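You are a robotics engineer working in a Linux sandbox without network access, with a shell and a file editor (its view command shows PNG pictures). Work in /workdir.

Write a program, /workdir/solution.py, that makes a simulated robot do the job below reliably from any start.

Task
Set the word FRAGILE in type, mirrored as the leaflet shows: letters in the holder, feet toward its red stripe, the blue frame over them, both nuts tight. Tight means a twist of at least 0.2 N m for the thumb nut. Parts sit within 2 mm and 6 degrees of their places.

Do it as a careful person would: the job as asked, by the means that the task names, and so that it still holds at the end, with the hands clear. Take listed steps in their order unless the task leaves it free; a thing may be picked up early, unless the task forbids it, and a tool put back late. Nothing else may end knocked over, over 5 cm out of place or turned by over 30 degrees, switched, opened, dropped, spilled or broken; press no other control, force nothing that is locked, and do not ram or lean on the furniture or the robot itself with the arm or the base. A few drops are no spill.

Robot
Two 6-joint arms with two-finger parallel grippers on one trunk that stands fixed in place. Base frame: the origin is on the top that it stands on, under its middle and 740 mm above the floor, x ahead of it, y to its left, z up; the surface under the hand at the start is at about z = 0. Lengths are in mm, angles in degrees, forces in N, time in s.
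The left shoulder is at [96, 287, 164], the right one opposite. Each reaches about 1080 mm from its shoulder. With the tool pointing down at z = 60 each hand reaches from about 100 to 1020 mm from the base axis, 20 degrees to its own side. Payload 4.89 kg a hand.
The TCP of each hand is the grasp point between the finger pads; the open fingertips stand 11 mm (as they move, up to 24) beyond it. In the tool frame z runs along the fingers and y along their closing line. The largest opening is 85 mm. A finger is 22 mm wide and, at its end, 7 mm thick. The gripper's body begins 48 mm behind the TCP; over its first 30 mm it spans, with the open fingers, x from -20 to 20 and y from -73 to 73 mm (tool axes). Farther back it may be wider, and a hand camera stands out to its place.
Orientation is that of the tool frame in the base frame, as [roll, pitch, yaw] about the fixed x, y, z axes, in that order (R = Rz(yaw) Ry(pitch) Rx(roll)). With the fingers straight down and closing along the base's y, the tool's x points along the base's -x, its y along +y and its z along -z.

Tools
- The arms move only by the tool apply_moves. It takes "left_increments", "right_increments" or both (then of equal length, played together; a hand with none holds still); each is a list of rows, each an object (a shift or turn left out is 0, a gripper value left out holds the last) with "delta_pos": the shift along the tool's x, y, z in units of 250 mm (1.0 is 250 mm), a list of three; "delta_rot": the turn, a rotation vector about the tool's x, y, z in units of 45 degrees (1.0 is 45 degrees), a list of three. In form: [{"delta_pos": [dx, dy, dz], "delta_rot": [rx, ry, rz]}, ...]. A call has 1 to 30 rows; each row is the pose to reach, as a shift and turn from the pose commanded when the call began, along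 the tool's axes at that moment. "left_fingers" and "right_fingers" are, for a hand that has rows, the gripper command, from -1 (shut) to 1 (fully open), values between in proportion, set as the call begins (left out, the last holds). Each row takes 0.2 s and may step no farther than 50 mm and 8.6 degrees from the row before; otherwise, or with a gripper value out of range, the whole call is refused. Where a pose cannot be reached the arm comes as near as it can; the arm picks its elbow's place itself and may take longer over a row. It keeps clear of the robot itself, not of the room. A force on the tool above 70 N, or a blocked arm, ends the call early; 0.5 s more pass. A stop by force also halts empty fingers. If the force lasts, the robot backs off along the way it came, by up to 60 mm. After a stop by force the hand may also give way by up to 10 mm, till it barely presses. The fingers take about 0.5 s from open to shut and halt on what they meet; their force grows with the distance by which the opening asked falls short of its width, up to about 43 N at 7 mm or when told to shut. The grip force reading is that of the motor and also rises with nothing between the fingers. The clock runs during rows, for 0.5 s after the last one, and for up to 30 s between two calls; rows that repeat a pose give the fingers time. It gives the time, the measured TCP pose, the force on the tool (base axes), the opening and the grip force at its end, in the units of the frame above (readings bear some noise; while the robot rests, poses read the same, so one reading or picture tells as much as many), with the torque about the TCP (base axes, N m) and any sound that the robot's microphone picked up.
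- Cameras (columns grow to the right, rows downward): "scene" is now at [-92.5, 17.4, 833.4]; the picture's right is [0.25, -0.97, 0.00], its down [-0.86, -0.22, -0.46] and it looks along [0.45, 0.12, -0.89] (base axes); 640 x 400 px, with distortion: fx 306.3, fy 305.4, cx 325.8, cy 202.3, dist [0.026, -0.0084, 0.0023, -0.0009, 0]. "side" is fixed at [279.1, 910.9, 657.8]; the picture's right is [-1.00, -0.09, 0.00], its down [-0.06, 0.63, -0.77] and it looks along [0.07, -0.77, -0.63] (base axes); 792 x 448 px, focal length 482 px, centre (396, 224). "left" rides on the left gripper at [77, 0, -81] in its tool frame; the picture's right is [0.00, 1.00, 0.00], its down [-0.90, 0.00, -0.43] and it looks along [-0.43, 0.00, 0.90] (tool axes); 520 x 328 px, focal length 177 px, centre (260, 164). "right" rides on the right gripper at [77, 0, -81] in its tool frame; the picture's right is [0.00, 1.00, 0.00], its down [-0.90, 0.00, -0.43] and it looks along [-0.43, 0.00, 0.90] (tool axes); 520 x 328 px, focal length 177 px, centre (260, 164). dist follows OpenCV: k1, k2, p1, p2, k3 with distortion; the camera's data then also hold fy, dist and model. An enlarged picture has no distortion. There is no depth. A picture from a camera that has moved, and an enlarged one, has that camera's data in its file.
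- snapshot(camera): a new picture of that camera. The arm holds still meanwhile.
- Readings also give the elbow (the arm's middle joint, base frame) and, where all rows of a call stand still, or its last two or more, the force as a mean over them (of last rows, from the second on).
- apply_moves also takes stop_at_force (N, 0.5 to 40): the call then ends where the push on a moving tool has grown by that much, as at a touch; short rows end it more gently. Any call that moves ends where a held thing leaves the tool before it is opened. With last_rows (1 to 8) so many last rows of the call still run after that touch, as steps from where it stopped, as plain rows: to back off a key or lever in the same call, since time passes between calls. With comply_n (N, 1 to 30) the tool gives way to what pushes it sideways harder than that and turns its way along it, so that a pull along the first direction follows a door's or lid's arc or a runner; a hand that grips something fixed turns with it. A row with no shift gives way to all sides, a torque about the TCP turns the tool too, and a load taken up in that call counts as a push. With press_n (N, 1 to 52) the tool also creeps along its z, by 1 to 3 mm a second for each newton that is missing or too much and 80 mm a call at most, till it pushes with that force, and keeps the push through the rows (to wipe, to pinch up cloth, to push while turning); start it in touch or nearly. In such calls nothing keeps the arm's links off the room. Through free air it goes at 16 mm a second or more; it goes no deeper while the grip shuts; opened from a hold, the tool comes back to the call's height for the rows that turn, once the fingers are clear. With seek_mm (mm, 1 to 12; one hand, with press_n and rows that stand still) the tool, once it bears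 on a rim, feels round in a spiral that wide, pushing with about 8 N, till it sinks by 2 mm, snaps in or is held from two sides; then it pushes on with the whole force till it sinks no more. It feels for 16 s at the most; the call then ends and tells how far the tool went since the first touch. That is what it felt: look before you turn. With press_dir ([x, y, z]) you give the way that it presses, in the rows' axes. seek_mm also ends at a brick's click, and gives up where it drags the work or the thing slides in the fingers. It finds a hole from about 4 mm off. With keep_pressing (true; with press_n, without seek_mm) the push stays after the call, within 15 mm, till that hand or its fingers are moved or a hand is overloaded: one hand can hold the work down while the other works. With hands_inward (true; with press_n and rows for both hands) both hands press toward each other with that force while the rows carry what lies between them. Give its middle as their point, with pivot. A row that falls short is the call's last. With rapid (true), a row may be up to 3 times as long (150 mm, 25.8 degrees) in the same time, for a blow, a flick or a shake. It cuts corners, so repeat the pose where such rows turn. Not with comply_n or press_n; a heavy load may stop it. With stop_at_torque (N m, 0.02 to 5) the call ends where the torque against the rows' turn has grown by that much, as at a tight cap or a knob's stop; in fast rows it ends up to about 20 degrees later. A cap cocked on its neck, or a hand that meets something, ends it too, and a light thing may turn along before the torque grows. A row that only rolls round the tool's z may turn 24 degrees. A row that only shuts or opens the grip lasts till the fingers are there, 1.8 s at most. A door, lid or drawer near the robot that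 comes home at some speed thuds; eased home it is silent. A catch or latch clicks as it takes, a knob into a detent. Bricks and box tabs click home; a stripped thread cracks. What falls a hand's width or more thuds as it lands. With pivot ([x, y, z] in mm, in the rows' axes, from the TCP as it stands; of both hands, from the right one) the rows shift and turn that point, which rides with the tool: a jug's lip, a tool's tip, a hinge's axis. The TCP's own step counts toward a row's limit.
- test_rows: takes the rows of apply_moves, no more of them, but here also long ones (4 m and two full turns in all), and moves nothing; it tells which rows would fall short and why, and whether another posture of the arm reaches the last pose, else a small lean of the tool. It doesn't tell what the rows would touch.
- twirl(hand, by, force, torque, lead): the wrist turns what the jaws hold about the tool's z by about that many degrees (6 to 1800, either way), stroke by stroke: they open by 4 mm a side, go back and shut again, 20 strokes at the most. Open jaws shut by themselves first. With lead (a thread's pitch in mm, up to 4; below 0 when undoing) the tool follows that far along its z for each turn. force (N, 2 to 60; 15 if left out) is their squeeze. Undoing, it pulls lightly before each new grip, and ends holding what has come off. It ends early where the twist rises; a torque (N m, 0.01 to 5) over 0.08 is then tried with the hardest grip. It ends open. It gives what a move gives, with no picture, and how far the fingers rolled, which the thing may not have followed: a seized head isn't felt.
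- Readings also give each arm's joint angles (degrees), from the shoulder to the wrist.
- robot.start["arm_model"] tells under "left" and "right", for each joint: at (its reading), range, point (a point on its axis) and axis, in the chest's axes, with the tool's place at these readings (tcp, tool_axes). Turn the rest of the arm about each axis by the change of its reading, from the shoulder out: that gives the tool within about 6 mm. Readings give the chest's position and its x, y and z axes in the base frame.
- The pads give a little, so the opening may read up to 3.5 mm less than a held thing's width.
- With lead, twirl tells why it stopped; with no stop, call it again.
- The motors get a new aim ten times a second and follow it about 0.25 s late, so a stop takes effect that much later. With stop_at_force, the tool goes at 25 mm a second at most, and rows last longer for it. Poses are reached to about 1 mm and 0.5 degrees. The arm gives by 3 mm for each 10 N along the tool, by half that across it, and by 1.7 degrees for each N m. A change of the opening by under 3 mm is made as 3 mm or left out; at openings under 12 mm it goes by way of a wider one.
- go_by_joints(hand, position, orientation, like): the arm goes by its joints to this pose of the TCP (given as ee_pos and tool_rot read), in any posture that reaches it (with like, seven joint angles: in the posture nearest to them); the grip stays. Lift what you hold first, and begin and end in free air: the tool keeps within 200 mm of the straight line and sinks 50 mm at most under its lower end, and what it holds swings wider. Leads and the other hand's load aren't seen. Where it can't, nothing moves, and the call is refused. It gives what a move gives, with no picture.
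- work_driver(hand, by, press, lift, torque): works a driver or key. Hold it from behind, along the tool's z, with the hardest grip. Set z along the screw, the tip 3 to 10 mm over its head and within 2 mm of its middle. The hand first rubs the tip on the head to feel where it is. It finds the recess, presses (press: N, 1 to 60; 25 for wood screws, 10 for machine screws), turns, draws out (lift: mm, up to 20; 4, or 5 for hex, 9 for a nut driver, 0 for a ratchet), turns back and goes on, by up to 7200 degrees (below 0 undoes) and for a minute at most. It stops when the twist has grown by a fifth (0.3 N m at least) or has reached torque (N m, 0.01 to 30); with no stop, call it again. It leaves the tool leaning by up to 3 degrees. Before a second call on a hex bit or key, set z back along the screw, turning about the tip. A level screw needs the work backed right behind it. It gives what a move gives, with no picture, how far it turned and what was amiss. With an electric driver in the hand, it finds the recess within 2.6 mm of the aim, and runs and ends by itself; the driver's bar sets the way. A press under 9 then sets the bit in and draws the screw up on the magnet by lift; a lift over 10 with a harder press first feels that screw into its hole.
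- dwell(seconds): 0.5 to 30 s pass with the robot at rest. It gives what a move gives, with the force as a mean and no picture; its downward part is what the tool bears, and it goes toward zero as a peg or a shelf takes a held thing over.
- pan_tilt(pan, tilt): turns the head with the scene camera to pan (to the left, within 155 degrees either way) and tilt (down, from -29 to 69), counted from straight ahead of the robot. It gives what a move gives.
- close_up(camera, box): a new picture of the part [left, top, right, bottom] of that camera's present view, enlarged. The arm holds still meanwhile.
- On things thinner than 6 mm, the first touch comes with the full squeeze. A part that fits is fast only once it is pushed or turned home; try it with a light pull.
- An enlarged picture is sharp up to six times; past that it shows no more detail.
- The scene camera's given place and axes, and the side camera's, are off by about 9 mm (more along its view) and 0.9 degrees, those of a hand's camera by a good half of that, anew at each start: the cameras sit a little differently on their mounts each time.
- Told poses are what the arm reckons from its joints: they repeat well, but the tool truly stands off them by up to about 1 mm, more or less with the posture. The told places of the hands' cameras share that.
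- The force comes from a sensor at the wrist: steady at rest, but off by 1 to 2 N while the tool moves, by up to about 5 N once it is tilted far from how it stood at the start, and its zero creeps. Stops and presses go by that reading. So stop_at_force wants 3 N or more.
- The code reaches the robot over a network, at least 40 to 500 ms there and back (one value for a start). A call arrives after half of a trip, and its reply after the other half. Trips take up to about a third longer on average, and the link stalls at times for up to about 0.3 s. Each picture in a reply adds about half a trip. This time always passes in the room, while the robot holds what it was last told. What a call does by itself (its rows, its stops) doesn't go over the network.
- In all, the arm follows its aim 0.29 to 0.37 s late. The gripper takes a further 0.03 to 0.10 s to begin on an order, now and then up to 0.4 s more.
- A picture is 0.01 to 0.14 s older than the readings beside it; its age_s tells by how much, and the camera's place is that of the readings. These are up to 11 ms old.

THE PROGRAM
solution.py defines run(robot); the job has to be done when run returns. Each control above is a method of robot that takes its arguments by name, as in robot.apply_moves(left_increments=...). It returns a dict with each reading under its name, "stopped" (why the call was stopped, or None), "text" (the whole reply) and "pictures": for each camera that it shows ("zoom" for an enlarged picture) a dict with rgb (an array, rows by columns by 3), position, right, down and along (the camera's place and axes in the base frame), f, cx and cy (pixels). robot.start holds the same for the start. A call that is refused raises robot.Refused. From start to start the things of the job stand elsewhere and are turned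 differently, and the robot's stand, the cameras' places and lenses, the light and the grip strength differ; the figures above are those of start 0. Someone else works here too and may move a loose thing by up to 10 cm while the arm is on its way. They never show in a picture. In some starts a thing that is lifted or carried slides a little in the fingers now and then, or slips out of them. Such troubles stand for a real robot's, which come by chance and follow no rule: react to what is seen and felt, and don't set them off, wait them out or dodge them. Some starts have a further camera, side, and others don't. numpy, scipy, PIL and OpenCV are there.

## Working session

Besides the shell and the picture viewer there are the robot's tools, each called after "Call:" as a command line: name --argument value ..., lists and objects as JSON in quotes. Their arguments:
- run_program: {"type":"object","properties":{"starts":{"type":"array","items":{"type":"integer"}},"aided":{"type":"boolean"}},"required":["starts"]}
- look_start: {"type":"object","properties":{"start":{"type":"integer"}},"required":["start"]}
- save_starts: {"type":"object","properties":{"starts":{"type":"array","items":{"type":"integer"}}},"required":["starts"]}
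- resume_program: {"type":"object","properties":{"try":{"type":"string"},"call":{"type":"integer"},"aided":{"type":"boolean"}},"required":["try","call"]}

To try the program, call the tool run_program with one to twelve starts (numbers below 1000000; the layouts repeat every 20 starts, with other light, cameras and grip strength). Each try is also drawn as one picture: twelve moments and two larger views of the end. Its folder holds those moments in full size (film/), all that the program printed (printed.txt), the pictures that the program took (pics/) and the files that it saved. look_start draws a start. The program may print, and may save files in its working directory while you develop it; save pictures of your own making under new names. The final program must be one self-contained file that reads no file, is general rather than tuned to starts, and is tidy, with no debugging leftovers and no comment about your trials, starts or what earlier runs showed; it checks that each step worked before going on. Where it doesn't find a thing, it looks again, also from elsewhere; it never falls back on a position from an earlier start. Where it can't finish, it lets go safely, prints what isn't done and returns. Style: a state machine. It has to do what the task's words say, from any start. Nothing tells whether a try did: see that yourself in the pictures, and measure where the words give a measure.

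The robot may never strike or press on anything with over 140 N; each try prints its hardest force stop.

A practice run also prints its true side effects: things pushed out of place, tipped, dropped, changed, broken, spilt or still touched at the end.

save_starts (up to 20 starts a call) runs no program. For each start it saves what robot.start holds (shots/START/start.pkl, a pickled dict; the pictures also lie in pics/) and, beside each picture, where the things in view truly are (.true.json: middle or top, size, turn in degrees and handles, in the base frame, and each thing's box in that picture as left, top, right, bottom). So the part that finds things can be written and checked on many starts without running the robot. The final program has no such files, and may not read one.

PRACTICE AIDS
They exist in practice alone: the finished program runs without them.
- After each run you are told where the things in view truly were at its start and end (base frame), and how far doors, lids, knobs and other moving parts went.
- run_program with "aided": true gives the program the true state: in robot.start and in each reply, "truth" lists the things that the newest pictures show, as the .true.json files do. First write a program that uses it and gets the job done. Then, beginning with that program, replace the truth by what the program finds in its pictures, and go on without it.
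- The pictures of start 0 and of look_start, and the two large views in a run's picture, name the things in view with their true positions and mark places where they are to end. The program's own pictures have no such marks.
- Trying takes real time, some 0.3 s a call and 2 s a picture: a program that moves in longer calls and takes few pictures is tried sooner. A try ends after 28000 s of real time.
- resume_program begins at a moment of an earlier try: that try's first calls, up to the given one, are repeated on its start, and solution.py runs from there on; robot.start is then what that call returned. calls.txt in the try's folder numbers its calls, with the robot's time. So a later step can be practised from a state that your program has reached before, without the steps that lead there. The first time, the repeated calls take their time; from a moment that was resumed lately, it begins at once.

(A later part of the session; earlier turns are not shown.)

View /workdir/shots/0/pics/000_scene.png

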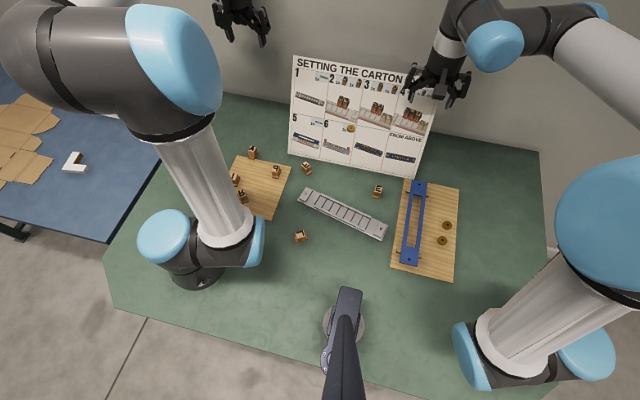

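```bash
cd /workdir; cat > /tmp/l.py <<'E'
import json,glob,pickle
for s in range(20):
    th={}
    for f in glob.glob(f'shots/{s}/pics/*.true.json'):
        for t in json.load(open(f))['things']:
            th[(t['name'],tuple(t['centre']))]=t
    d=pickle.load(open(f'shots/{s}/start.pkl','rb'))
    print('---',s,d['left_ee_pos'],d['right_ee_pos'],d['head pan, tilt'],d['chest position'], list(d['pictures']), d['pictures']['scene']['position'], d['arm_model']['left']['point'][0], d['arm_model']['right']['point'][0])
    for k in sorted(th):
        t=th[k]; print('   ',t['name'],t['centre'],t['size'],t['yaw'],t['tilt'],t['foot_top_z'], {a:b for a,b in t.items() if a not in('name','centre','size','yaw','tilt','foot_top_z','box')} or '')
E
python3 /tmp/l.py
```

```text
--- 0 [632.2, 437.0, 283.5] [554.1, -88.0, 256.6] [14.5, 62.5] [0.2, -0.1, 164.0] ['scene', 'right', 'left', 'side'] [-92.5  17.4 833.4] [60.0, 420.0, 0.0] [60.0, -420.0, 0.0]
    clamp board [328.0, -175.0, 9.0] [170.0, 300.0, 18.0] -90.0 0 [0.0, 18.0] 
    clamp frame [328.0, -135.0, 22.0] [272.0, 48.0, 8.0] 0.0 0 [18.0, 26.0] 
    letter a type [441.0, 406.0, 21.0] [21.0, 36.0, 36.0] -91.0 13 [0.0, 43.0] 
    letter e type [400.0, -16.0, 18.0] [21.0, 36.0, 36.0] 86.0 0 [0.0, 36.0] 
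    letter f type [428.0, 220.0, 18.0] [21.0, 36.0, 36.0] 146.0 0 [0.0, 36.0] 
    letter g type [347.0, 538.0, 18.0] [21.0, 36.0, 36.0] -1.0 0 [0.0, 36.0] 
    letter i type [328.0, 423.0, 24.0] [21.0, 36.0, 36.0] -85.0 0 [6.0, 42.0] 
    letter l type [199.0, 170.0, 18.0] [21.0, 36.0, 36.0] 34.0 0 [0.0, 36.0] 
    letter p type [388.0, 307.0, 24.0] [21.0, 36.0, 36.0] -88.0 0 [6.0, 42.0] 
    letter r type [279.0, 375.0, 24.0] [21.0, 36.0, 36.0] 126.0 0 [6.0, 42.0] 
    letter t type [268.0, 423.0, 24.0] [21.0, 36.0, 36.0] -93.0 0 [6.0, 42.0] 
    thumb nut [288.0, -220.0, 13.0] [26.0, 26.0, 13.0] 90.0 0 [6.0, 19.0] 
    thumb nut [339.0, -230.0, 13.0] [26.0, 26.0, 13.0] 9.0 0 [6.0, 19.0] 
    type board [328.0, 365.0, 3.0] [190.0, 200.0, 6.0] -90.0 0 [0.0, 6.0] 
    type holder [304.0, 74.0, 20.0] [280.0, 56.0, 40.0] 76.0 0 [0.0, 40.0] 
    type leaflet [573.0, 90.0, 133.0] [420.0, 193.0, 265.0] -90.0 0 [0.0, 266.0] 
--- 1 [503.1, 328.4, 286.8] [546.5, -128.6, 255.0] [10.3, 59.3] [-0.1, -0.1, 164.0] ['scene', 'right', 'left', 'side'] [-87.2  13.2 837.4] [60.0, 420.0, 0.0] [60.0, -420.0, 0.0]
    clamp board [378.0, -225.0, 9.0] [170.0, 300.0, 18.0] -90.0 0 [0.0, 18.0] 
    clamp frame [378.0, -185.0, 22.0] [272.0, 48.0, 8.0] 0.0 0 [18.0, 26.0] 
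    letter a type [347.0, 196.0, 10.0] [21.0, 36.0, 36.0] 111.0 90 [0.0, 21.0] 
    letter e type [434.0, 427.0, 22.0] [21.0, 36.0, 36.0] 19.0 13 [0.0, 44.0] 
    letter f type [289.0, 462.0, 18.0] [21.0, 36.0, 36.0] -83.0 0 [0.0, 36.0] 
    letter g type [272.0, 30.0, 18.0] [21.0, 36.0, 36.0] -32.0 0 [0.0, 36.0] 
    letter i type [373.0, 371.0, 24.0] [21.0, 36.0, 36.0] -30.0 0 [6.0, 42.0] 
    letter l type [531.0, 332.0, 18.0] [21.0, 36.0, 36.0] 34.0 0 [0.0, 36.0] 
    letter p type [426.0, 263.0, 24.0] [21.0, 36.0, 36.0] -87.0 0 [6.0, 42.0] 
    letter r type [360.0, 298.0, 24.0] [21.0, 36.0, 36.0] 142.0 0 [6.0, 42.0] 
    letter t type [304.0, 377.0, 24.0] [21.0, 36.0, 36.0] -92.0 0 [6.0, 42.0] 
    thumb nut [338.0, -270.0, 13.0] [26.0, 26.0, 13.0] 90.0 0 [6.0, 19.0] 
    thumb nut [412.0, -248.0, 13.0] [26.0, 26.0, 13.0] -61.0 0 [6.0, 19.0] 
    type board [365.0, 320.0, 3.0] [190.0, 200.0, 6.0] -89.0 0 [0.0, 6.0] 
    type holder [389.0, 22.0, 20.0] [280.0, 56.0, 40.0] -72.0 0 [0.0, 40.0] 
    type leaflet [623.0, 40.0, 133.0] [420.0, 193.0, 265.0] -90.0 0 [0.0, 266.0] 
--- 2 [511.5, 231.2, 283.6] [631.4, -249.5, 266.0] [1.4, 64.2] [-0.1, -0.2, 164.0] ['scene', 'right', 'left', 'side'] [-92.8   1.7 831.3] [60.0, 420.0, 0.0] [60.0, -420.0, 0.0]
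    clamp board [328.0, -225.0, 9.0] [170.0, 300.0, 18.0] -90.0 0 [0.0, 18.0] 
    clamp frame [328.0, -185.0, 22.0] [272.0, 48.0, 8.0] 0.0 0 [18.0, 26.0] 
    letter a type [324.0, 435.0, 10.0] [21.0, 36.0, 36.0] -117.0 90 [0.0, 21.0] 
    letter e type [191.0, 51.0, 18.0] [21.0, 36.0, 36.0] -89.0 0 [0.0, 36.0] 
    letter f type [188.0, 176.0, 18.0] [21.0, 36.0, 36.0] -58.0 0 [0.0, 36.0] 
    letter g type [277.0, 264.0, 24.0] [21.0, 36.0, 36.0] 146.0 0 [6.0, 42.0] 
    letter i type [328.0, 373.0, 24.0] [21.0, 36.0, 36.0] -85.0 0 [6.0, 42.0] 
    letter l type [377.0, 92.0, 18.0] [21.0, 36.0, 36.0] 97.0 0 [0.0, 36.0] 
    letter p type [388.0, 257.0, 24.0] [21.0, 36.0, 36.0] -88.0 0 [6.0, 42.0] 
    letter r type [328.0, 315.0, 24.0] [21.0, 36.0, 36.0] -92.0 0 [6.0, 42.0] 
    letter t type [268.0, 373.0, 24.0] [21.0, 36.0, 36.0] -93.0 0 [6.0, 42.0] 
    thumb nut [284.0, -315.0, 10.0] [26.0, 26.0, 13.0] 171.0 39 [-5.0, 25.0] 
    thumb nut [366.0, -261.0, 13.0] [26.0, 26.0, 13.0] 59.0 0 [6.0, 19.0] 
    type board [328.0, 315.0, 3.0] [190.0, 200.0, 6.0] -90.0 0 [0.0, 6.0] 
    type holder [296.0, 16.0, 20.0] [280.0, 56.0, 40.0] -89.0 0 [0.0, 40.0] 
    type leaflet [573.0, 40.0, 133.0] [420.0, 193.0, 265.0] -90.0 0 [0.0, 266.0] 
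--- 3 [477.1, 296.8, 321.1] [570.9, -228.7, 340.7] [-2.7, 63.2] [0.0, -0.0, 163.9] ['scene', 'right', 'left', 'side'] [-91.4  -3.2 832.6] [60.0, 420.0, 0.0] [60.0, -420.0, 0.0]
    clamp frame [275.0, -235.0, 22.0] [272.0, 48.0, 8.0] -1.0 0 [18.0, 26.0] 
    letter a type [136.0, 162.0, 18.0] [21.0, 36.0, 36.0] -38.0 0 [0.0, 36.0] 
    letter e type [387.0, 263.0, 22.0] [21.0, 36.0, 36.0] -135.0 15 [0.0, 45.0] 
    letter f type [161.0, 99.0, 18.0] [21.0, 36.0, 36.0] -42.0 0 [0.0, 36.0] 
    letter g type [362.0, 77.0, 18.0] [21.0, 36.0, 36.0] 21.0 0 [0.0, 36.0] 
    letter i type [268.0, 313.0, 24.0] [21.0, 36.0, 36.0] -17.0 0 [6.0, 42.0] 
    letter l type [493.0, 286.0, 18.0] [21.0, 36.0, 36.0] 75.0 0 [0.0, 36.0] 
    letter p type [338.0, 207.0, 24.0] [21.0, 36.0, 36.0] -88.0 0 [6.0, 42.0] 
    letter r type [236.0, 256.0, 24.0] [21.0, 36.0, 36.0] 142.0 0 [6.0, 42.0] 
    letter t type [218.0, 323.0, 24.0] [21.0, 36.0, 36.0] -93.0 0 [6.0, 42.0] 
    thumb nut [277.0, -294.0, 13.0] [26.0, 26.0, 13.0] -120.0 0 [6.0, 19.0] 
    thumb nut [292.0, -345.0, 13.0] [26.0, 26.0, 13.0] 131.0 0 [6.0, 19.0] 
    type board [278.0, 265.0, 3.0] [190.0, 200.0, 6.0] -90.0 0 [0.0, 6.0] 
    type holder [243.0, -5.0, 20.0] [280.0, 56.0, 40.0] 5.0 0 [0.0, 40.0] 
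    type leaflet [523.0, -13.0, 133.0] [420.0, 193.0, 265.0] -91.0 0 [0.0, 266.0] 
--- 4 [507.2, 240.7, 265.5] [539.0, -154.7, 283.3] [-3.3, 67.5] [0.1, 0.1, 163.7] ['scene', 'right', 'left', 'side'] [-97.6  -3.5 827.6] [60.0, 420.0, 0.0] [60.0, -420.0, 0.0]
    clamp board [278.0, -275.0, 9.0] [170.0, 300.0, 18.0] -90.0 0 [0.0, 18.0] 
    clamp frame [278.0, -235.0, 22.0] [272.0, 48.0, 8.0] 0.0 0 [18.0, 26.0] 
    letter a type [336.0, 106.0, 18.0] [21.0, 36.0, 36.0] -110.0 0 [0.0, 36.0] 
    letter e type [275.0, 439.0, 18.0] [21.0, 36.0, 36.0] 19.0 0 [0.0, 36.0] 
    letter f type [173.0, -83.0, 18.0] [21.0, 36.0, 36.0] 50.0 0 [0.0, 36.0] 
    letter g type [257.0, 159.0, 22.0] [21.0, 36.0, 36.0] 132.0 14 [0.0, 44.0] 
    letter i type [278.0, 323.0, 24.0] [21.0, 36.0, 36.0] -85.0 0 [6.0, 42.0] 
    letter l type [95.0, 105.0, 18.0] [21.0, 36.0, 36.0] -7.0 0 [0.0, 36.0] 
    letter p type [338.0, 207.0, 24.0] [21.0, 36.0, 36.0] -88.0 0 [6.0, 42.0] 
    letter r type [278.0, 265.0, 24.0] [21.0, 36.0, 36.0] -92.0 0 [6.0, 42.0] 
    letter t type [218.0, 323.0, 24.0] [21.0, 36.0, 36.0] -93.0 0 [6.0, 42.0] 
    thumb nut [271.0, -359.0, 13.0] [26.0, 26.0, 13.0] -23.0 0 [6.0, 19.0] 
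    thumb nut [318.0, -320.0, 13.0] [26.0, 26.0, 13.0] 90.0 0 [6.0, 19.0] 
    type board [278.0, 265.0, 3.0] [190.0, 200.0, 6.0] -90.0 0 [0.0, 6.0] 
    type holder [259.0, -21.0, 20.0] [280.0, 56.0, 40.0] -89.0 0 [0.0, 40.0] 
    type leaflet [523.0, -10.0, 133.0] [420.0, 193.0, 265.0] -90.0 0 [0.0, 266.0] 
--- 5 [578.3, 421.3, 315.0] [554.8, -81.7, 302.7] [11.4, 62.4] [0.0, 0.1, 163.9] ['scene', 'right', 'left', 'side'] [-91.7  13.7 833.5] [60.0, 420.0, 0.0] [60.0, -420.0, 0.0]
    clamp board [328.0, -225.0, 9.0] [170.0, 300.0, 18.0] -90.0 0 [0.0, 18.0] 
    clamp frame [328.0, -185.0, 22.0] [272.0, 48.0, 8.0] 0.0 0 [18.0, 26.0] 
    letter a type [180.0, 324.0, 18.0] [21.0, 36.0, 36.0] 1.0 0 [0.0, 36.0] 
    letter e type [219.0, 11.0, 18.0] [21.0, 36.0, 36.0] -50.0 0 [0.0, 36.0] 
    letter f type [233.0, 85.0, 18.0] [21.0, 36.0, 36.0] 109.0 0 [0.0, 36.0] 
    letter g type [442.0, 168.0, 18.0] [21.0, 36.0, 36.0] -75.0 0 [0.0, 36.0] 
    letter i type [328.0, 373.0, 24.0] [21.0, 36.0, 36.0] -85.0 0 [6.0, 42.0] 
    letter l type [478.0, 366.0, 18.0] [21.0, 36.0, 36.0] 89.0 0 [0.0, 36.0] 
    letter p type [388.0, 257.0, 24.0] [21.0, 36.0, 36.0] -88.0 0 [6.0, 42.0] 
    letter r type [289.0, 307.0, 24.0] [21.0, 36.0, 36.0] -42.0 0 [6.0, 42.0] 
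    letter t type [268.0, 373.0, 24.0] [21.0, 36.0, 36.0] -93.0 0 [6.0, 42.0] 
    thumb nut [286.0, -317.0, 9.0] [26.0, 26.0, 13.0] 22.0 34 [-6.0, 24.0] 
    thumb nut [378.0, -243.0, 13.0] [26.0, 26.0, 13.0] 157.0 0 [6.0, 19.0] 
    type board [328.0, 315.0, 3.0] [190.0, 200.0, 6.0] -90.0 0 [0.0, 6.0] 
    type holder [343.0, 58.0, 20.0] [280.0, 56.0, 40.0] -84.0 0 [0.0, 40.0] 
    type leaflet [573.0, 40.0, 133.0] [420.0, 193.0, 265.0] -90.0 0 [0.0, 266.0] 
--- 6 [514.4, 224.0, 344.7] [517.8, -215.9, 320.2] [-1.4, 63.5] [-0.1, 0.0, 164.2] ['scene', 'right', 'left', 'side'] [-91.7  -1.7 832.2] [60.0, 420.0, 0.0] [60.0, -420.0, 0.0]
    clamp board [356.0, -276.0, 9.0] [170.0, 300.0, 18.0] -92.0 0 [0.0, 18.0] 
    clamp frame [358.0, -236.0, 22.0] [272.0, 48.0, 8.0] -2.0 0 [18.0, 26.0] 
    letter a type [234.0, 134.0, 18.0] [21.0, 36.0, 36.0] 100.0 0 [0.0, 36.0] 
    letter e type [122.0, 140.0, 18.0] [21.0, 36.0, 36.0] 48.0 0 [0.0, 36.0] 
    letter f type [468.0, 264.0, 24.0] [21.0, 36.0, 36.0] 180.0 0 [6.0, 42.0] 
    letter g type [321.0, 394.0, 10.0] [21.0, 36.0, 36.0] -85.0 90 [0.0, 21.0] 
    letter i type [378.0, 323.0, 24.0] [21.0, 36.0, 36.0] -85.0 0 [6.0, 42.0] 
    letter l type [582.0, 265.0, 18.0] [21.0, 36.0, 36.0] -104.0 0 [0.0, 36.0] 
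    letter p type [438.0, 207.0, 24.0] [21.0, 36.0, 36.0] -88.0 0 [6.0, 42.0] 
    letter r type [375.0, 253.0, 24.0] [21.0, 36.0, 36.0] -109.0 0 [6.0, 42.0] 
    letter t type [318.0, 323.0, 24.0] [21.0, 36.0, 36.0] -93.0 0 [6.0, 42.0] 
    thumb nut [346.0, -311.0, 13.0] [26.0, 26.0, 13.0] 41.0 0 [6.0, 19.0] 
    thumb nut [395.0, -346.0, 13.0] [26.0, 26.0, 13.0] 87.0 0 [6.0, 19.0] 
    type board [378.0, 265.0, 3.0] [190.0, 200.0, 6.0] -90.0 0 [0.0, 6.0] 
    type holder [380.0, -24.0, 20.0] [280.0, 56.0, 40.0] 87.0 0 [0.0, 40.0] 
    type leaflet [611.0, -20.0, 133.0] [420.0, 193.0, 265.0] -92.0 0 [0.0, 266.0] 
--- 7 [636.6, 289.7, 280.4] [529.7, -185.7, 306.5] [-14.0, 60.5] [0.0, -0.1, 163.8] ['scene', 'right', 'left', 'side'] [-89.7 -17.5 835.9] [60.0, 420.0, 0.0] [60.0, -420.0, 0.0]
    clamp board [328.0, -325.0, 9.0] [170.0, 300.0, 18.0] -90.0 0 [0.0, 18.0] 
    clamp frame [328.0, -285.0, 22.0] [272.0, 48.0, 8.0] 0.0 0 [18.0, 26.0] 
    letter a type [250.0, 224.0, 24.0] [21.0, 36.0, 36.0] 92.0 0 [6.0, 42.0] 
    letter e type [347.0, 375.0, 18.0] [21.0, 36.0, 36.0] -150.0 0 [0.0, 36.0] 
    letter f type [48.0, 202.0, 18.0] [21.0, 36.0, 36.0] 96.0 0 [0.0, 36.0] 
    letter g type [73.0, 133.0, 18.0] [21.0, 36.0, 36.0] -134.0 0 [0.0, 36.0] 
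    letter i type [328.0, 273.0, 24.0] [21.0, 36.0, 36.0] -85.0 0 [6.0, 42.0] 
    letter l type [287.0, 402.0, 18.0] [21.0, 36.0, 36.0] 14.0 0 [0.0, 36.0] 
    letter p type [388.0, 157.0, 24.0] [21.0, 36.0, 36.0] -88.0 0 [6.0, 42.0] 
    letter r type [328.0, 215.0, 24.0] [21.0, 36.0, 36.0] -92.0 0 [6.0, 42.0] 
    thumb nut [304.0, -399.0, 13.0] [26.0, 26.0, 13.0] -87.0 0 [6.0, 19.0] 
    thumb nut [357.0, -424.0, 7.0] [26.0, 26.0, 13.0] 39.0 0 [0.0, 13.0] 
    type board [328.0, 215.0, 3.0] [190.0, 200.0, 6.0] -90.0 0 [0.0, 6.0] 
    type holder [336.0, -67.0, 20.0] [280.0, 56.0, 40.0] 108.0 0 [0.0, 40.0] 
    type leaflet [573.0, -60.0, 133.0] [420.0, 193.0, 265.0] -90.0 0 [0.0, 266.0] 
--- 8 [624.0, 384.1, 256.0] [556.5, -71.0, 274.0] [8.3, 58.7] [-0.1, 0.0, 164.1] ['scene', 'right', 'left', 'side'] [-86.1  10.8 838.1] [60.0, 420.0, 0.0] [60.0, -420.0, 0.0]
    clamp board [328.0, -175.0, 9.0] [170.0, 300.0, 18.0] -90.0 0 [0.0, 18.0] 
    clamp frame [328.0, -135.0, 22.0] [272.0, 48.0, 8.0] 0.0 0 [18.0, 26.0] 
    letter a type [184.0, 271.0, 10.0] [21.0, 36.0, 36.0] -175.0 90 [0.0, 21.0] 
    letter e type [430.0, 188.0, 18.0] [21.0, 36.0, 36.0] -86.0 0 [0.0, 36.0] 
    letter f type [393.0, 449.0, 24.0] [21.0, 36.0, 36.0] 89.0 0 [6.0, 42.0] 
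    letter g type [124.0, 261.0, 18.0] [21.0, 36.0, 36.0] 157.0 0 [0.0, 36.0] 
    letter i type [333.0, 427.0, 24.0] [21.0, 36.0, 36.0] -91.0 0 [6.0, 42.0] 
    letter l type [229.0, 134.0, 18.0] [21.0, 36.0, 36.0] -178.0 0 [0.0, 36.0] 
    letter p type [381.0, 306.0, 24.0] [21.0, 36.0, 36.0] -94.0 0 [6.0, 42.0] 
    letter r type [331.0, 344.0, 24.0] [21.0, 36.0, 36.0] 0.0 0 [6.0, 42.0] 
    letter t type [274.0, 434.0, 24.0] [21.0, 36.0, 36.0] -99.0 0 [6.0, 42.0] 
    thumb nut [324.0, -190.0, 13.0] [26.0, 26.0, 13.0] -176.0 0 [6.0, 19.0] 
    thumb nut [326.0, -273.0, 7.0] [26.0, 26.0, 13.0] -62.0 0 [0.0, 13.0] 
    type board [327.0, 370.0, 3.0] [190.0, 200.0, 6.0] -96.0 0 [0.0, 6.0] 
    type holder [338.0, 82.0, 20.0] [280.0, 56.0, 40.0] -87.0 0 [0.0, 40.0] 
    type leaflet [573.0, 90.0, 133.0] [420.0, 193.0, 265.0] -90.0 0 [0.0, 266.0] 
--- 9 [545.3, 319.5, 342.8] [554.4, -223.4, 262.0] [-5.9, 63.9] [0.1, -0.1, 164.0] ['scene', 'right', 'left', 'side'] [-92.6  -6.9 831.8] [60.0, 420.0, 0.0] [60.0, -420.0, 0.0]
    clamp board [367.0, -273.0, 9.0] [170.0, 300.0, 18.0] -92.0 0 [0.0, 18.0] 
    clamp frame [369.0, -233.0, 22.0] [272.0, 48.0, 8.0] -2.0 0 [18.0, 26.0] 
    letter a type [463.0, 89.0, 18.0] [21.0, 36.0, 36.0] -61.0 0 [0.0, 36.0] 
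    letter e type [541.0, 331.0, 18.0] [21.0, 36.0, 36.0] 80.0 0 [0.0, 36.0] 
    letter f type [147.0, 46.0, 18.0] [21.0, 36.0, 36.0] -131.0 0 [0.0, 36.0] 
    letter g type [539.0, 242.0, 18.0] [21.0, 36.0, 36.0] 4.0 0 [0.0, 36.0] 
    letter i type [416.0, 314.0, 24.0] [21.0, 36.0, 36.0] 139.0 0 [6.0, 42.0] 
    letter l type [385.0, 111.0, 18.0] [21.0, 36.0, 36.0] -65.0 0 [0.0, 36.0] 
    letter p type [438.0, 207.0, 24.0] [21.0, 36.0, 36.0] -88.0 0 [6.0, 42.0] 
    letter r type [378.0, 265.0, 24.0] [21.0, 36.0, 36.0] -92.0 0 [6.0, 42.0] 
    letter t type [318.0, 323.0, 24.0] [21.0, 36.0, 36.0] -93.0 0 [6.0, 42.0] 
    thumb nut [332.0, -288.0, 13.0] [26.0, 26.0, 13.0] -98.0 0 [6.0, 19.0] 
    thumb nut [399.0, -309.0, 13.0] [26.0, 26.0, 13.0] -95.0 0 [6.0, 19.0] 
    type board [378.0, 265.0, 3.0] [190.0, 200.0, 6.0] -90.0 0 [0.0, 6.0] 
    type holder [341.0, 6.0, 20.0] [280.0, 56.0, 40.0] 172.0 0 [0.0, 40.0] 
    type leaflet [621.0, -16.0, 133.0] [420.0, 193.0, 265.0] -92.0 0 [0.0, 266.0] 
--- 10 [515.6, 420.2, 335.4] [558.7, -47.9, 277.8] [24.6, 56.1] [0.1, -0.1, 164.3] ['scene', 'right', 'left', 'side'] [-89.   32.6 841.6] [60.0, 420.0, 0.0] [60.0, -420.0, 0.0]
    clamp board [386.0, -170.0, 9.0] [170.0, 300.0, 18.0] -90.0 0 [0.0, 18.0] 
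    clamp frame [386.0, -130.0, 22.0] [272.0, 48.0, 8.0] 0.0 0 [18.0, 26.0] 
    letter a type [476.0, 492.0, 18.0] [21.0, 36.0, 36.0] -89.0 0 [0.0, 36.0] 
    letter e type [203.0, 171.0, 18.0] [21.0, 36.0, 36.0] -156.0 0 [0.0, 36.0] 
    letter f type [223.0, 463.0, 18.0] [21.0, 36.0, 36.0] 97.0 0 [0.0, 36.0] 
    letter g type [496.0, 437.0, 21.0] [21.0, 36.0, 36.0] -103.0 10 [0.0, 42.0] 
    letter i type [413.0, 419.0, 24.0] [21.0, 36.0, 36.0] -76.0 0 [6.0, 42.0] 
    letter l type [254.0, 450.0, 16.0] [21.0, 36.0, 36.0] -7.0 70 [0.0, 31.0] 
    letter p type [438.0, 307.0, 24.0] [21.0, 36.0, 36.0] -88.0 0 [6.0, 42.0] 
    letter r type [378.0, 365.0, 24.0] [21.0, 36.0, 36.0] -92.0 0 [6.0, 42.0] 
    letter t type [318.0, 423.0, 24.0] [21.0, 36.0, 36.0] -93.0 0 [6.0, 42.0] 
    thumb nut [376.0, -231.0, 13.0] [26.0, 26.0, 13.0] -18.0 0 [6.0, 19.0] 
    thumb nut [425.0, -261.0, 10.0] [26.0, 26.0, 13.0] -52.0 41 [-6.0, 26.0] 
    type board [378.0, 365.0, 3.0] [190.0, 200.0, 6.0] -90.0 0 [0.0, 6.0] 
    type holder [351.0, 51.0, 20.0] [280.0, 56.0, 40.0] 5.0 0 [0.0, 40.0] 
    type leaflet [631.0, 96.0, 133.0] [420.0, 193.0, 265.0] -90.0 0 [0.0, 266.0] 
--- 11 [606.3, 245.8, 299.7] [626.4, -251.5, 274.9] [-3.0, 61.4] [0.1, -0.1, 163.9] ['scene', 'right', 'left', 'side'] [-89.   -3.7 834.7] [60.0, 420.0, 0.0] [60.0, -420.0, 0.0]
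    clamp board [374.0, -272.0, 9.0] [170.0, 300.0, 18.0] -90.0 0 [0.0, 18.0] 
    clamp frame [374.0, -232.0, 22.0] [272.0, 48.0, 8.0] 0.0 0 [18.0, 26.0] 
    letter a type [386.0, 399.0, 18.0] [21.0, 36.0, 36.0] -47.0 0 [0.0, 36.0] 
    letter e type [226.0, 272.0, 18.0] [21.0, 36.0, 36.0] 64.0 0 [0.0, 36.0] 
    letter f type [216.0, -33.0, 18.0] [21.0, 36.0, 36.0] 179.0 0 [0.0, 36.0] 
    letter g type [311.0, 124.0, 18.0] [21.0, 36.0, 36.0] -11.0 0 [0.0, 36.0] 
    letter i type [378.0, 323.0, 24.0] [21.0, 36.0, 36.0] -85.0 0 [6.0, 42.0] 
    letter l type [224.0, 206.0, 18.0] [21.0, 36.0, 36.0] -72.0 0 [0.0, 36.0] 
    letter p type [438.0, 207.0, 24.0] [21.0, 36.0, 36.0] -88.0 0 [6.0, 42.0] 
    letter r type [350.0, 241.0, 24.0] [21.0, 36.0, 36.0] 121.0 0 [6.0, 42.0] 
    letter t type [318.0, 323.0, 24.0] [21.0, 36.0, 36.0] -93.0 0 [6.0, 42.0] 
    thumb nut [354.0, -320.0, 13.0] [26.0, 26.0, 13.0] 90.0 0 [6.0, 19.0] 
    thumb nut [415.0, -317.0, 13.0] [26.0, 26.0, 13.0] 90.0 0 [6.0, 19.0] 
    type board [378.0, 265.0, 3.0] [190.0, 200.0, 6.0] -90.0 0 [0.0, 6.0] 
    type holder [401.0, -14.0, 20.0] [280.0, 56.0, 40.0] -78.0 0 [0.0, 40.0] 
    type leaflet [617.0, -5.0, 133.0] [420.0, 193.0, 265.0] -89.0 0 [0.0, 266.0] 
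--- 12 [540.4, 149.9, 312.3] [471.3, -304.5, 260.2] [-0.7, 67.4] [-0.1, -0.1, 164.0] ['scene', 'right', 'left', 'side'] [-9.740e+01 -8.000e-01  8.277e+02] [60.0, 420.0, 0.0] [60.0, -420.0, 0.0]
    clamp board [280.0, -270.0, 9.0] [170.0, 300.0, 18.0] -88.0 0 [0.0, 18.0] 
    clamp frame [279.0, -230.0, 22.0] [272.0, 48.0, 8.0] 2.0 0 [18.0, 26.0] 
    letter a type [373.0, 50.0, 18.0] [21.0, 36.0, 36.0] -37.0 0 [0.0, 36.0] 
    letter e type [104.0, 47.0, 18.0] [21.0, 36.0, 36.0] -57.0 0 [0.0, 36.0] 
    letter f type [323.0, 399.0, 18.0] [21.0, 36.0, 36.0] 168.0 0 [0.0, 36.0] 
    letter g type [115.0, 265.0, 18.0] [21.0, 36.0, 36.0] 157.0 0 [0.0, 36.0] 
    letter i type [278.0, 323.0, 24.0] [21.0, 36.0, 36.0] -85.0 0 [6.0, 42.0] 
    letter l type [214.0, 100.0, 18.0] [21.0, 36.0, 36.0] -149.0 0 [0.0, 36.0] 
    letter p type [338.0, 207.0, 24.0] [21.0, 36.0, 36.0] -88.0 0 [6.0, 42.0] 
    letter r type [278.0, 265.0, 24.0] [21.0, 36.0, 36.0] -92.0 0 [6.0, 42.0] 
    thumb nut [274.0, -334.0, 13.0] [26.0, 26.0, 13.0] 35.0 0 [6.0, 19.0] 
    thumb nut [322.0, -313.0, 13.0] [26.0, 26.0, 13.0] 92.0 0 [6.0, 19.0] 
    type board [278.0, 265.0, 3.0] [190.0, 200.0, 6.0] -90.0 0 [0.0, 6.0] 
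    type holder [247.0, -72.0, 20.0] [280.0, 56.0, 40.0] -12.0 0 [0.0, 40.0] 
    type leaflet [516.0, 4.0, 133.0] [420.0, 193.0, 265.0] -88.0 0 [0.0, 266.0] 
--- 13 [453.8, 449.7, 295.0] [561.4, 0.3, 306.1] [5.8, 65.1] [0.1, 0.1, 164.0] ['scene', 'right', 'left', 'side'] [-94.4   6.6 830.3] [60.0, 420.0, 0.0] [60.0, -420.0, 0.0]
    clamp board [278.0, -175.0, 9.0] [170.0, 300.0, 18.0] -90.0 0 [0.0, 18.0] 
    clamp frame [278.0, -135.0, 22.0] [272.0, 48.0, 8.0] 0.0 0 [18.0, 26.0] 
    letter a type [443.0, 486.0, 18.0] [21.0, 36.0, 36.0] -171.0 0 [0.0, 36.0] 
    letter e type [405.0, 337.0, 18.0] [21.0, 36.0, 36.0] 13.0 0 [0.0, 36.0] 
    letter f type [139.0, 296.0, 18.0] [21.0, 36.0, 36.0] 146.0 0 [0.0, 36.0] 
    letter g type [380.0, 170.0, 18.0] [21.0, 36.0, 36.0] -156.0 0 [0.0, 36.0] 
    letter i type [320.0, 416.0, 24.0] [21.0, 36.0, 36.0] 17.0 0 [6.0, 42.0] 
    letter l type [110.0, 232.0, 18.0] [21.0, 36.0, 36.0] -38.0 0 [0.0, 36.0] 
    letter p type [338.0, 307.0, 24.0] [21.0, 36.0, 36.0] -88.0 0 [6.0, 42.0] 
    letter r type [257.0, 336.0, 24.0] [21.0, 36.0, 36.0] -6.0 0 [6.0, 42.0] 
    letter t type [218.0, 423.0, 24.0] [21.0, 36.0, 36.0] -93.0 0 [6.0, 42.0] 
    thumb nut [279.0, -273.0, 7.0] [26.0, 26.0, 13.0] 20.0 0 [0.0, 13.0] 
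    thumb nut [321.0, -189.0, 13.0] [26.0, 26.0, 13.0] -177.0 0 [6.0, 19.0] 
    type board [278.0, 365.0, 3.0] [190.0, 200.0, 6.0] -90.0 0 [0.0, 6.0] 
    type holder [260.0, 73.0, 20.0] [280.0, 56.0, 40.0] -74.0 0 [0.0, 40.0] 
    type leaflet [523.0, 90.0, 133.0] [420.0, 193.0, 265.0] -90.0 0 [0.0, 266.0] 
--- 14 [600.0, 462.5, 263.5] [557.1, -62.3, 252.2] [7.2, 64.0] [-0.0, -0.2, 164.1] ['scene', 'right', 'left', 'side'] [-93.    8.5 831.6] [60.0, 420.0, 0.0] [60.0, -420.0, 0.0]
    clamp board [313.0, -167.0, 9.0] [170.0, 300.0, 18.0] -91.0 0 [0.0, 18.0] 
    clamp frame [314.0, -127.0, 22.0] [272.0, 48.0, 8.0] -1.0 0 [18.0, 26.0] 
    letter a type [449.0, 528.0, 18.0] [21.0, 36.0, 36.0] 61.0 0 [0.0, 36.0] 
    letter e type [427.0, 378.0, 24.0] [21.0, 36.0, 36.0] 151.0 0 [6.0, 42.0] 
    letter f type [209.0, 221.0, 18.0] [21.0, 36.0, 36.0] 98.0 0 [0.0, 36.0] 
    letter g type [336.0, 228.0, 18.0] [21.0, 36.0, 36.0] -63.0 0 [0.0, 36.0] 
    letter i type [328.0, 423.0, 24.0] [21.0, 36.0, 36.0] -85.0 0 [6.0, 42.0] 
    letter l type [121.0, 200.0, 18.0] [21.0, 36.0, 36.0] -83.0 0 [0.0, 36.0] 
    letter p type [388.0, 307.0, 24.0] [21.0, 36.0, 36.0] -88.0 0 [6.0, 42.0] 
    letter r type [328.0, 365.0, 24.0] [21.0, 36.0, 36.0] -92.0 0 [6.0, 42.0] 
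    letter t type [268.0, 423.0, 24.0] [21.0, 36.0, 36.0] -93.0 0 [6.0, 42.0] 
    thumb nut [340.0, -203.0, 13.0] [26.0, 26.0, 13.0] -105.0 0 [6.0, 19.0] 
    thumb nut [350.0, -250.0, 13.0] [26.0, 26.0, 13.0] -122.0 0 [6.0, 19.0] 
    type board [328.0, 365.0, 3.0] [190.0, 200.0, 6.0] -90.0 0 [0.0, 6.0] 
    type holder [297.0, 88.0, 20.0] [280.0, 56.0, 40.0] 19.0 0 [0.0, 40.0] 
    type leaflet [563.0, 93.0, 133.0] [420.0, 193.0, 265.0] -91.0 0 [0.0, 266.0] 
--- 15 [590.9, 245.7, 319.4] [614.8, -196.3, 300.8] [18.2, 67.9] [-0.0, -0.0, 164.0] ['scene', 'right', 'left', 'side'] [-101.3   19.4  827.2] [60.0, 420.0, 0.0] [60.0, -420.0, 0.0]
    clamp board [378.0, -275.0, 9.0] [170.0, 300.0, 18.0] -90.0 0 [0.0, 18.0] 
    clamp frame [378.0, -235.0, 22.0] [272.0, 48.0, 8.0] 0.0 0 [18.0, 26.0] 
    letter a type [392.0, 444.0, 18.0] [21.0, 36.0, 36.0] 173.0 0 [0.0, 36.0] 
    letter e type [235.0, 353.0, 18.0] [21.0, 36.0, 36.0] 146.0 0 [0.0, 36.0] 
    letter f type [483.0, 44.0, 18.0] [21.0, 36.0, 36.0] -55.0 0 [0.0, 36.0] 
    letter g type [221.0, 132.0, 18.0] [21.0, 36.0, 36.0] -173.0 0 [0.0, 36.0] 
    letter i type [378.0, 323.0, 24.0] [21.0, 36.0, 36.0] -85.0 0 [6.0, 42.0] 
    letter l type [443.0, 156.0, 22.0] [21.0, 36.0, 36.0] 142.0 12 [0.0, 43.0] 
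    letter p type [438.0, 207.0, 24.0] [21.0, 36.0, 36.0] -88.0 0 [6.0, 42.0] 
    letter r type [342.0, 257.0, 24.0] [21.0, 36.0, 36.0] 85.0 0 [6.0, 42.0] 
    letter t type [318.0, 323.0, 24.0] [21.0, 36.0, 36.0] -93.0 0 [6.0, 42.0] 
    thumb nut [381.0, -286.0, 13.0] [26.0, 26.0, 13.0] -172.0 0 [6.0, 19.0] 
    thumb nut [415.0, -365.0, 10.0] [26.0, 26.0, 13.0] -15.0 45 [-6.0, 27.0] 
    type board [378.0, 265.0, 3.0] [190.0, 200.0, 6.0] -90.0 0 [0.0, 6.0] 
    type holder [334.0, -40.0, 20.0] [280.0, 56.0, 40.0] 54.0 0 [0.0, 40.0] 
    type leaflet [623.0, -10.0, 133.0] [420.0, 193.0, 265.0] -90.0 0 [0.0, 266.0] 
--- 16 [525.0, 197.5, 330.5] [594.0, -419.6, 343.8] [0.0, 62.9] [0.0, -0.1, 163.8] ['scene', 'right', 'left', 'side'] [-90.9  -0.  833. ] [60.0, 420.0, 0.0] [60.0, -420.0, 0.0]
    clamp board [328.0, -325.0, 9.0] [170.0, 300.0, 18.0] -90.0 0 [0.0, 18.0] 
    clamp frame [328.0, -285.0, 22.0] [272.0, 48.0, 8.0] 0.0 0 [18.0, 26.0] 
    letter a type [316.0, 114.0, 23.0] [21.0, 36.0, 36.0] -155.0 18 [0.0, 47.0] 
    letter e type [449.0, 222.0, 18.0] [21.0, 36.0, 36.0] -9.0 0 [0.0, 36.0] 
    letter f type [316.0, 59.0, 18.0] [21.0, 36.0, 36.0] 8.0 0 [0.0, 36.0] 
    letter g type [509.0, 185.0, 18.0] [21.0, 36.0, 36.0] 53.0 0 [0.0, 36.0] 
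    letter i type [358.0, 264.0, 24.0] [21.0, 36.0, 36.0] -118.0 0 [6.0, 42.0] 
    letter l type [188.0, 47.0, 18.0] [21.0, 36.0, 36.0] -102.0 0 [0.0, 36.0] 
    letter p type [388.0, 157.0, 24.0] [21.0, 36.0, 36.0] -88.0 0 [6.0, 42.0] 
    letter r type [328.0, 215.0, 24.0] [21.0, 36.0, 36.0] -92.0 0 [6.0, 42.0] 
    letter t type [268.0, 273.0, 24.0] [21.0, 36.0, 36.0] -93.0 0 [6.0, 42.0] 
    thumb nut [289.0, -417.0, 9.0] [26.0, 26.0, 13.0] -57.0 35 [-6.0, 25.0] 
    thumb nut [368.0, -370.0, 13.0] [26.0, 26.0, 13.0] 90.0 0 [6.0, 19.0] 
    type board [328.0, 215.0, 3.0] [190.0, 200.0, 6.0] -90.0 0 [0.0, 6.0] 
    type holder [280.0, -64.0, 20.0] [280.0, 56.0, 40.0] 19.0 0 [0.0, 40.0] 
    type leaflet [573.0, -60.0, 133.0] [420.0, 193.0, 265.0] -90.0 0 [0.0, 266.0] 
--- 17 [630.9, 368.0, 328.7] [551.5, -102.2, 313.9] [23.6, 53.9] [0.2, -0.2, 164.0] ['scene', 'right', 'left', 'side'] [-86.   32.2 844.7] [60.0, 420.0, 0.0] [60.0, -420.0, 0.0]
    clamp board [378.0, -175.0, 9.0] [170.0, 300.0, 18.0] -90.0 0 [0.0, 18.0] 
    clamp frame [378.0, -135.0, 22.0] [272.0, 48.0, 8.0] 0.0 0 [18.0, 26.0] 
    letter a type [265.0, 109.0, 18.0] [21.0, 36.0, 36.0] -175.0 0 [0.0, 36.0] 
    letter e type [458.0, 162.0, 18.0] [21.0, 36.0, 36.0] 58.0 0 [0.0, 36.0] 
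    letter f type [470.0, 249.0, 18.0] [21.0, 36.0, 36.0] 98.0 0 [0.0, 36.0] 
    letter g type [268.0, 357.0, 22.0] [21.0, 36.0, 36.0] 94.0 15 [0.0, 44.0] 
    letter i type [378.0, 423.0, 24.0] [21.0, 36.0, 36.0] -85.0 0 [6.0, 42.0] 
    letter l type [582.0, 370.0, 18.0] [21.0, 36.0, 36.0] -131.0 0 [0.0, 36.0] 
    letter p type [438.0, 307.0, 24.0] [21.0, 36.0, 36.0] -88.0 0 [6.0, 42.0] 
    letter r type [408.0, 367.0, 24.0] [21.0, 36.0, 36.0] -9.0 0 [6.0, 42.0] 
    letter t type [318.0, 423.0, 24.0] [21.0, 36.0, 36.0] -93.0 0 [6.0, 42.0] 
    thumb nut [383.0, -244.0, 13.0] [26.0, 26.0, 13.0] 113.0 0 [6.0, 19.0] 
    thumb nut [423.0, -190.0, 13.0] [26.0, 26.0, 13.0] 47.0 0 [6.0, 19.0] 
    type board [378.0, 365.0, 3.0] [190.0, 200.0, 6.0] -90.0 0 [0.0, 6.0] 
    type holder [360.0, 77.0, 20.0] [280.0, 56.0, 40.0] -100.0 0 [0.0, 40.0] 
    type leaflet [623.0, 90.0, 133.0] [420.0, 193.0, 265.0] -90.0 0 [0.0, 266.0] 
--- 18 [616.0, 159.2, 273.6] [544.8, -261.7, 264.8] [-4.7, 65.1] [-0.0, -0.1, 164.0] ['scene', 'right', 'left', 'side'] [-94.2  -5.4 830.3] [60.0, 420.0, 0.0] [60.0, -420.0, 0.0]
    clamp board [349.0, -319.0, 9.0] [170.0, 300.0, 18.0] -90.0 0 [0.0, 18.0] 
    clamp frame [349.0, -279.0, 22.0] [272.0, 48.0, 8.0] 0.0 0 [18.0, 26.0] 
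    letter a type [240.0, 94.0, 18.0] [21.0, 36.0, 36.0] 66.0 0 [0.0, 36.0] 
    letter e type [244.0, -29.0, 18.0] [21.0, 36.0, 36.0] -177.0 0 [0.0, 36.0] 
    letter f type [136.0, 145.0, 18.0] [21.0, 36.0, 36.0] -45.0 0 [0.0, 36.0] 
    letter g type [445.0, 376.0, 18.0] [21.0, 36.0, 36.0] 133.0 0 [0.0, 36.0] 
    letter i type [366.0, 267.0, 24.0] [21.0, 36.0, 36.0] -83.0 0 [6.0, 42.0] 
    letter l type [547.0, 352.0, 18.0] [21.0, 36.0, 36.0] -178.0 0 [0.0, 36.0] 
    letter p type [431.0, 153.0, 24.0] [21.0, 36.0, 36.0] -86.0 0 [6.0, 42.0] 
    letter r type [369.0, 209.0, 24.0] [21.0, 36.0, 36.0] -90.0 0 [6.0, 42.0] 
    letter t type [306.0, 264.0, 24.0] [21.0, 36.0, 36.0] -91.0 0 [6.0, 42.0] 
    thumb nut [349.0, -421.0, 7.0] [26.0, 26.0, 13.0] 111.0 0 [0.0, 13.0] 
    thumb nut [392.0, -343.0, 13.0] [26.0, 26.0, 13.0] -31.0 0 [6.0, 19.0] 
    type board [369.0, 209.0, 3.0] [190.0, 200.0, 6.0] -88.0 0 [0.0, 6.0] 
    type holder [384.0, -53.0, 20.0] [280.0, 56.0, 40.0] -89.0 0 [0.0, 40.0] 
    type leaflet [596.0, -56.0, 133.0] [420.0, 193.0, 265.0] -90.0 0 [0.0, 266.0] 
--- 19 [482.1, 374.3, 304.7] [554.0, -85.2, 292.9] [32.2, 66.4] [0.2, -0.1, 164.0] ['scene', 'right', 'left', 'side'] [-105.9   34.1  828.8] [60.0, 420.0, 0.0] [60.0, -420.0, 0.0]
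    clamp board [328.0, -169.0, 9.0] [170.0, 300.0, 18.0] -90.0 0 [0.0, 18.0] 
    clamp frame [328.0, -129.0, 22.0] [272.0, 48.0, 8.0] 0.0 0 [18.0, 26.0] 
    letter a type [170.0, 392.0, 18.0] [21.0, 36.0, 36.0] -135.0 0 [0.0, 36.0] 
    letter e type [439.0, 502.0, 18.0] [21.0, 36.0, 36.0] -151.0 0 [0.0, 36.0] 
    letter f type [174.0, 132.0, 18.0] [21.0, 36.0, 36.0] -54.0 0 [0.0, 36.0] 
    letter g type [494.0, 378.0, 18.0] [21.0, 36.0, 36.0] -61.0 0 [0.0, 36.0] 
    letter i type [317.0, 414.0, 24.0] [21.0, 36.0, 36.0] 3.0 0 [6.0, 42.0] 
    letter l type [406.0, 246.0, 18.0] [21.0, 36.0, 36.0] 91.0 0 [0.0, 36.0] 
    letter p type [388.0, 307.0, 24.0] [21.0, 36.0, 36.0] -88.0 0 [6.0, 42.0] 
    letter r type [353.0, 363.0, 24.0] [21.0, 36.0, 36.0] 115.0 0 [6.0, 42.0] 
    letter t type [268.0, 423.0, 24.0] [21.0, 36.0, 36.0] -93.0 0 [6.0, 42.0] 
    thumb nut [293.0, -274.0, 7.0] [26.0, 26.0, 13.0] 96.0 0 [0.0, 13.0] 
    thumb nut [342.0, -240.0, 13.0] [26.0, 26.0, 13.0] 19.0 0 [6.0, 19.0] 
    type board [328.0, 365.0, 3.0] [190.0, 200.0, 6.0] -90.0 0 [0.0, 6.0] 
    type holder [331.0, 84.0, 20.0] [280.0, 56.0, 40.0] 136.0 0 [0.0, 40.0] 
    type leaflet [571.0, 98.0, 133.0] [420.0, 193.0, 265.0] -89.0 0 [0.0, 266.0] 
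```

```bash
cd /workdir; mkdir -p /tmp/v; python3 -c "
import cv2,numpy as np
for k in range(0,20,6):
    ims=[cv2.imread(f'shots/{s}/pics/000_scene.png') for s in range(k,min(k+6,20))]
    while len(ims)<6: ims.append(ims[0]*0)
    cv2.imwrite(f'/tmp/v/m{k}.png',np.vstack([np.hstack(ims[i:i+2]) for i in (0,2,4)]))
"
```

```text
(no output)
```

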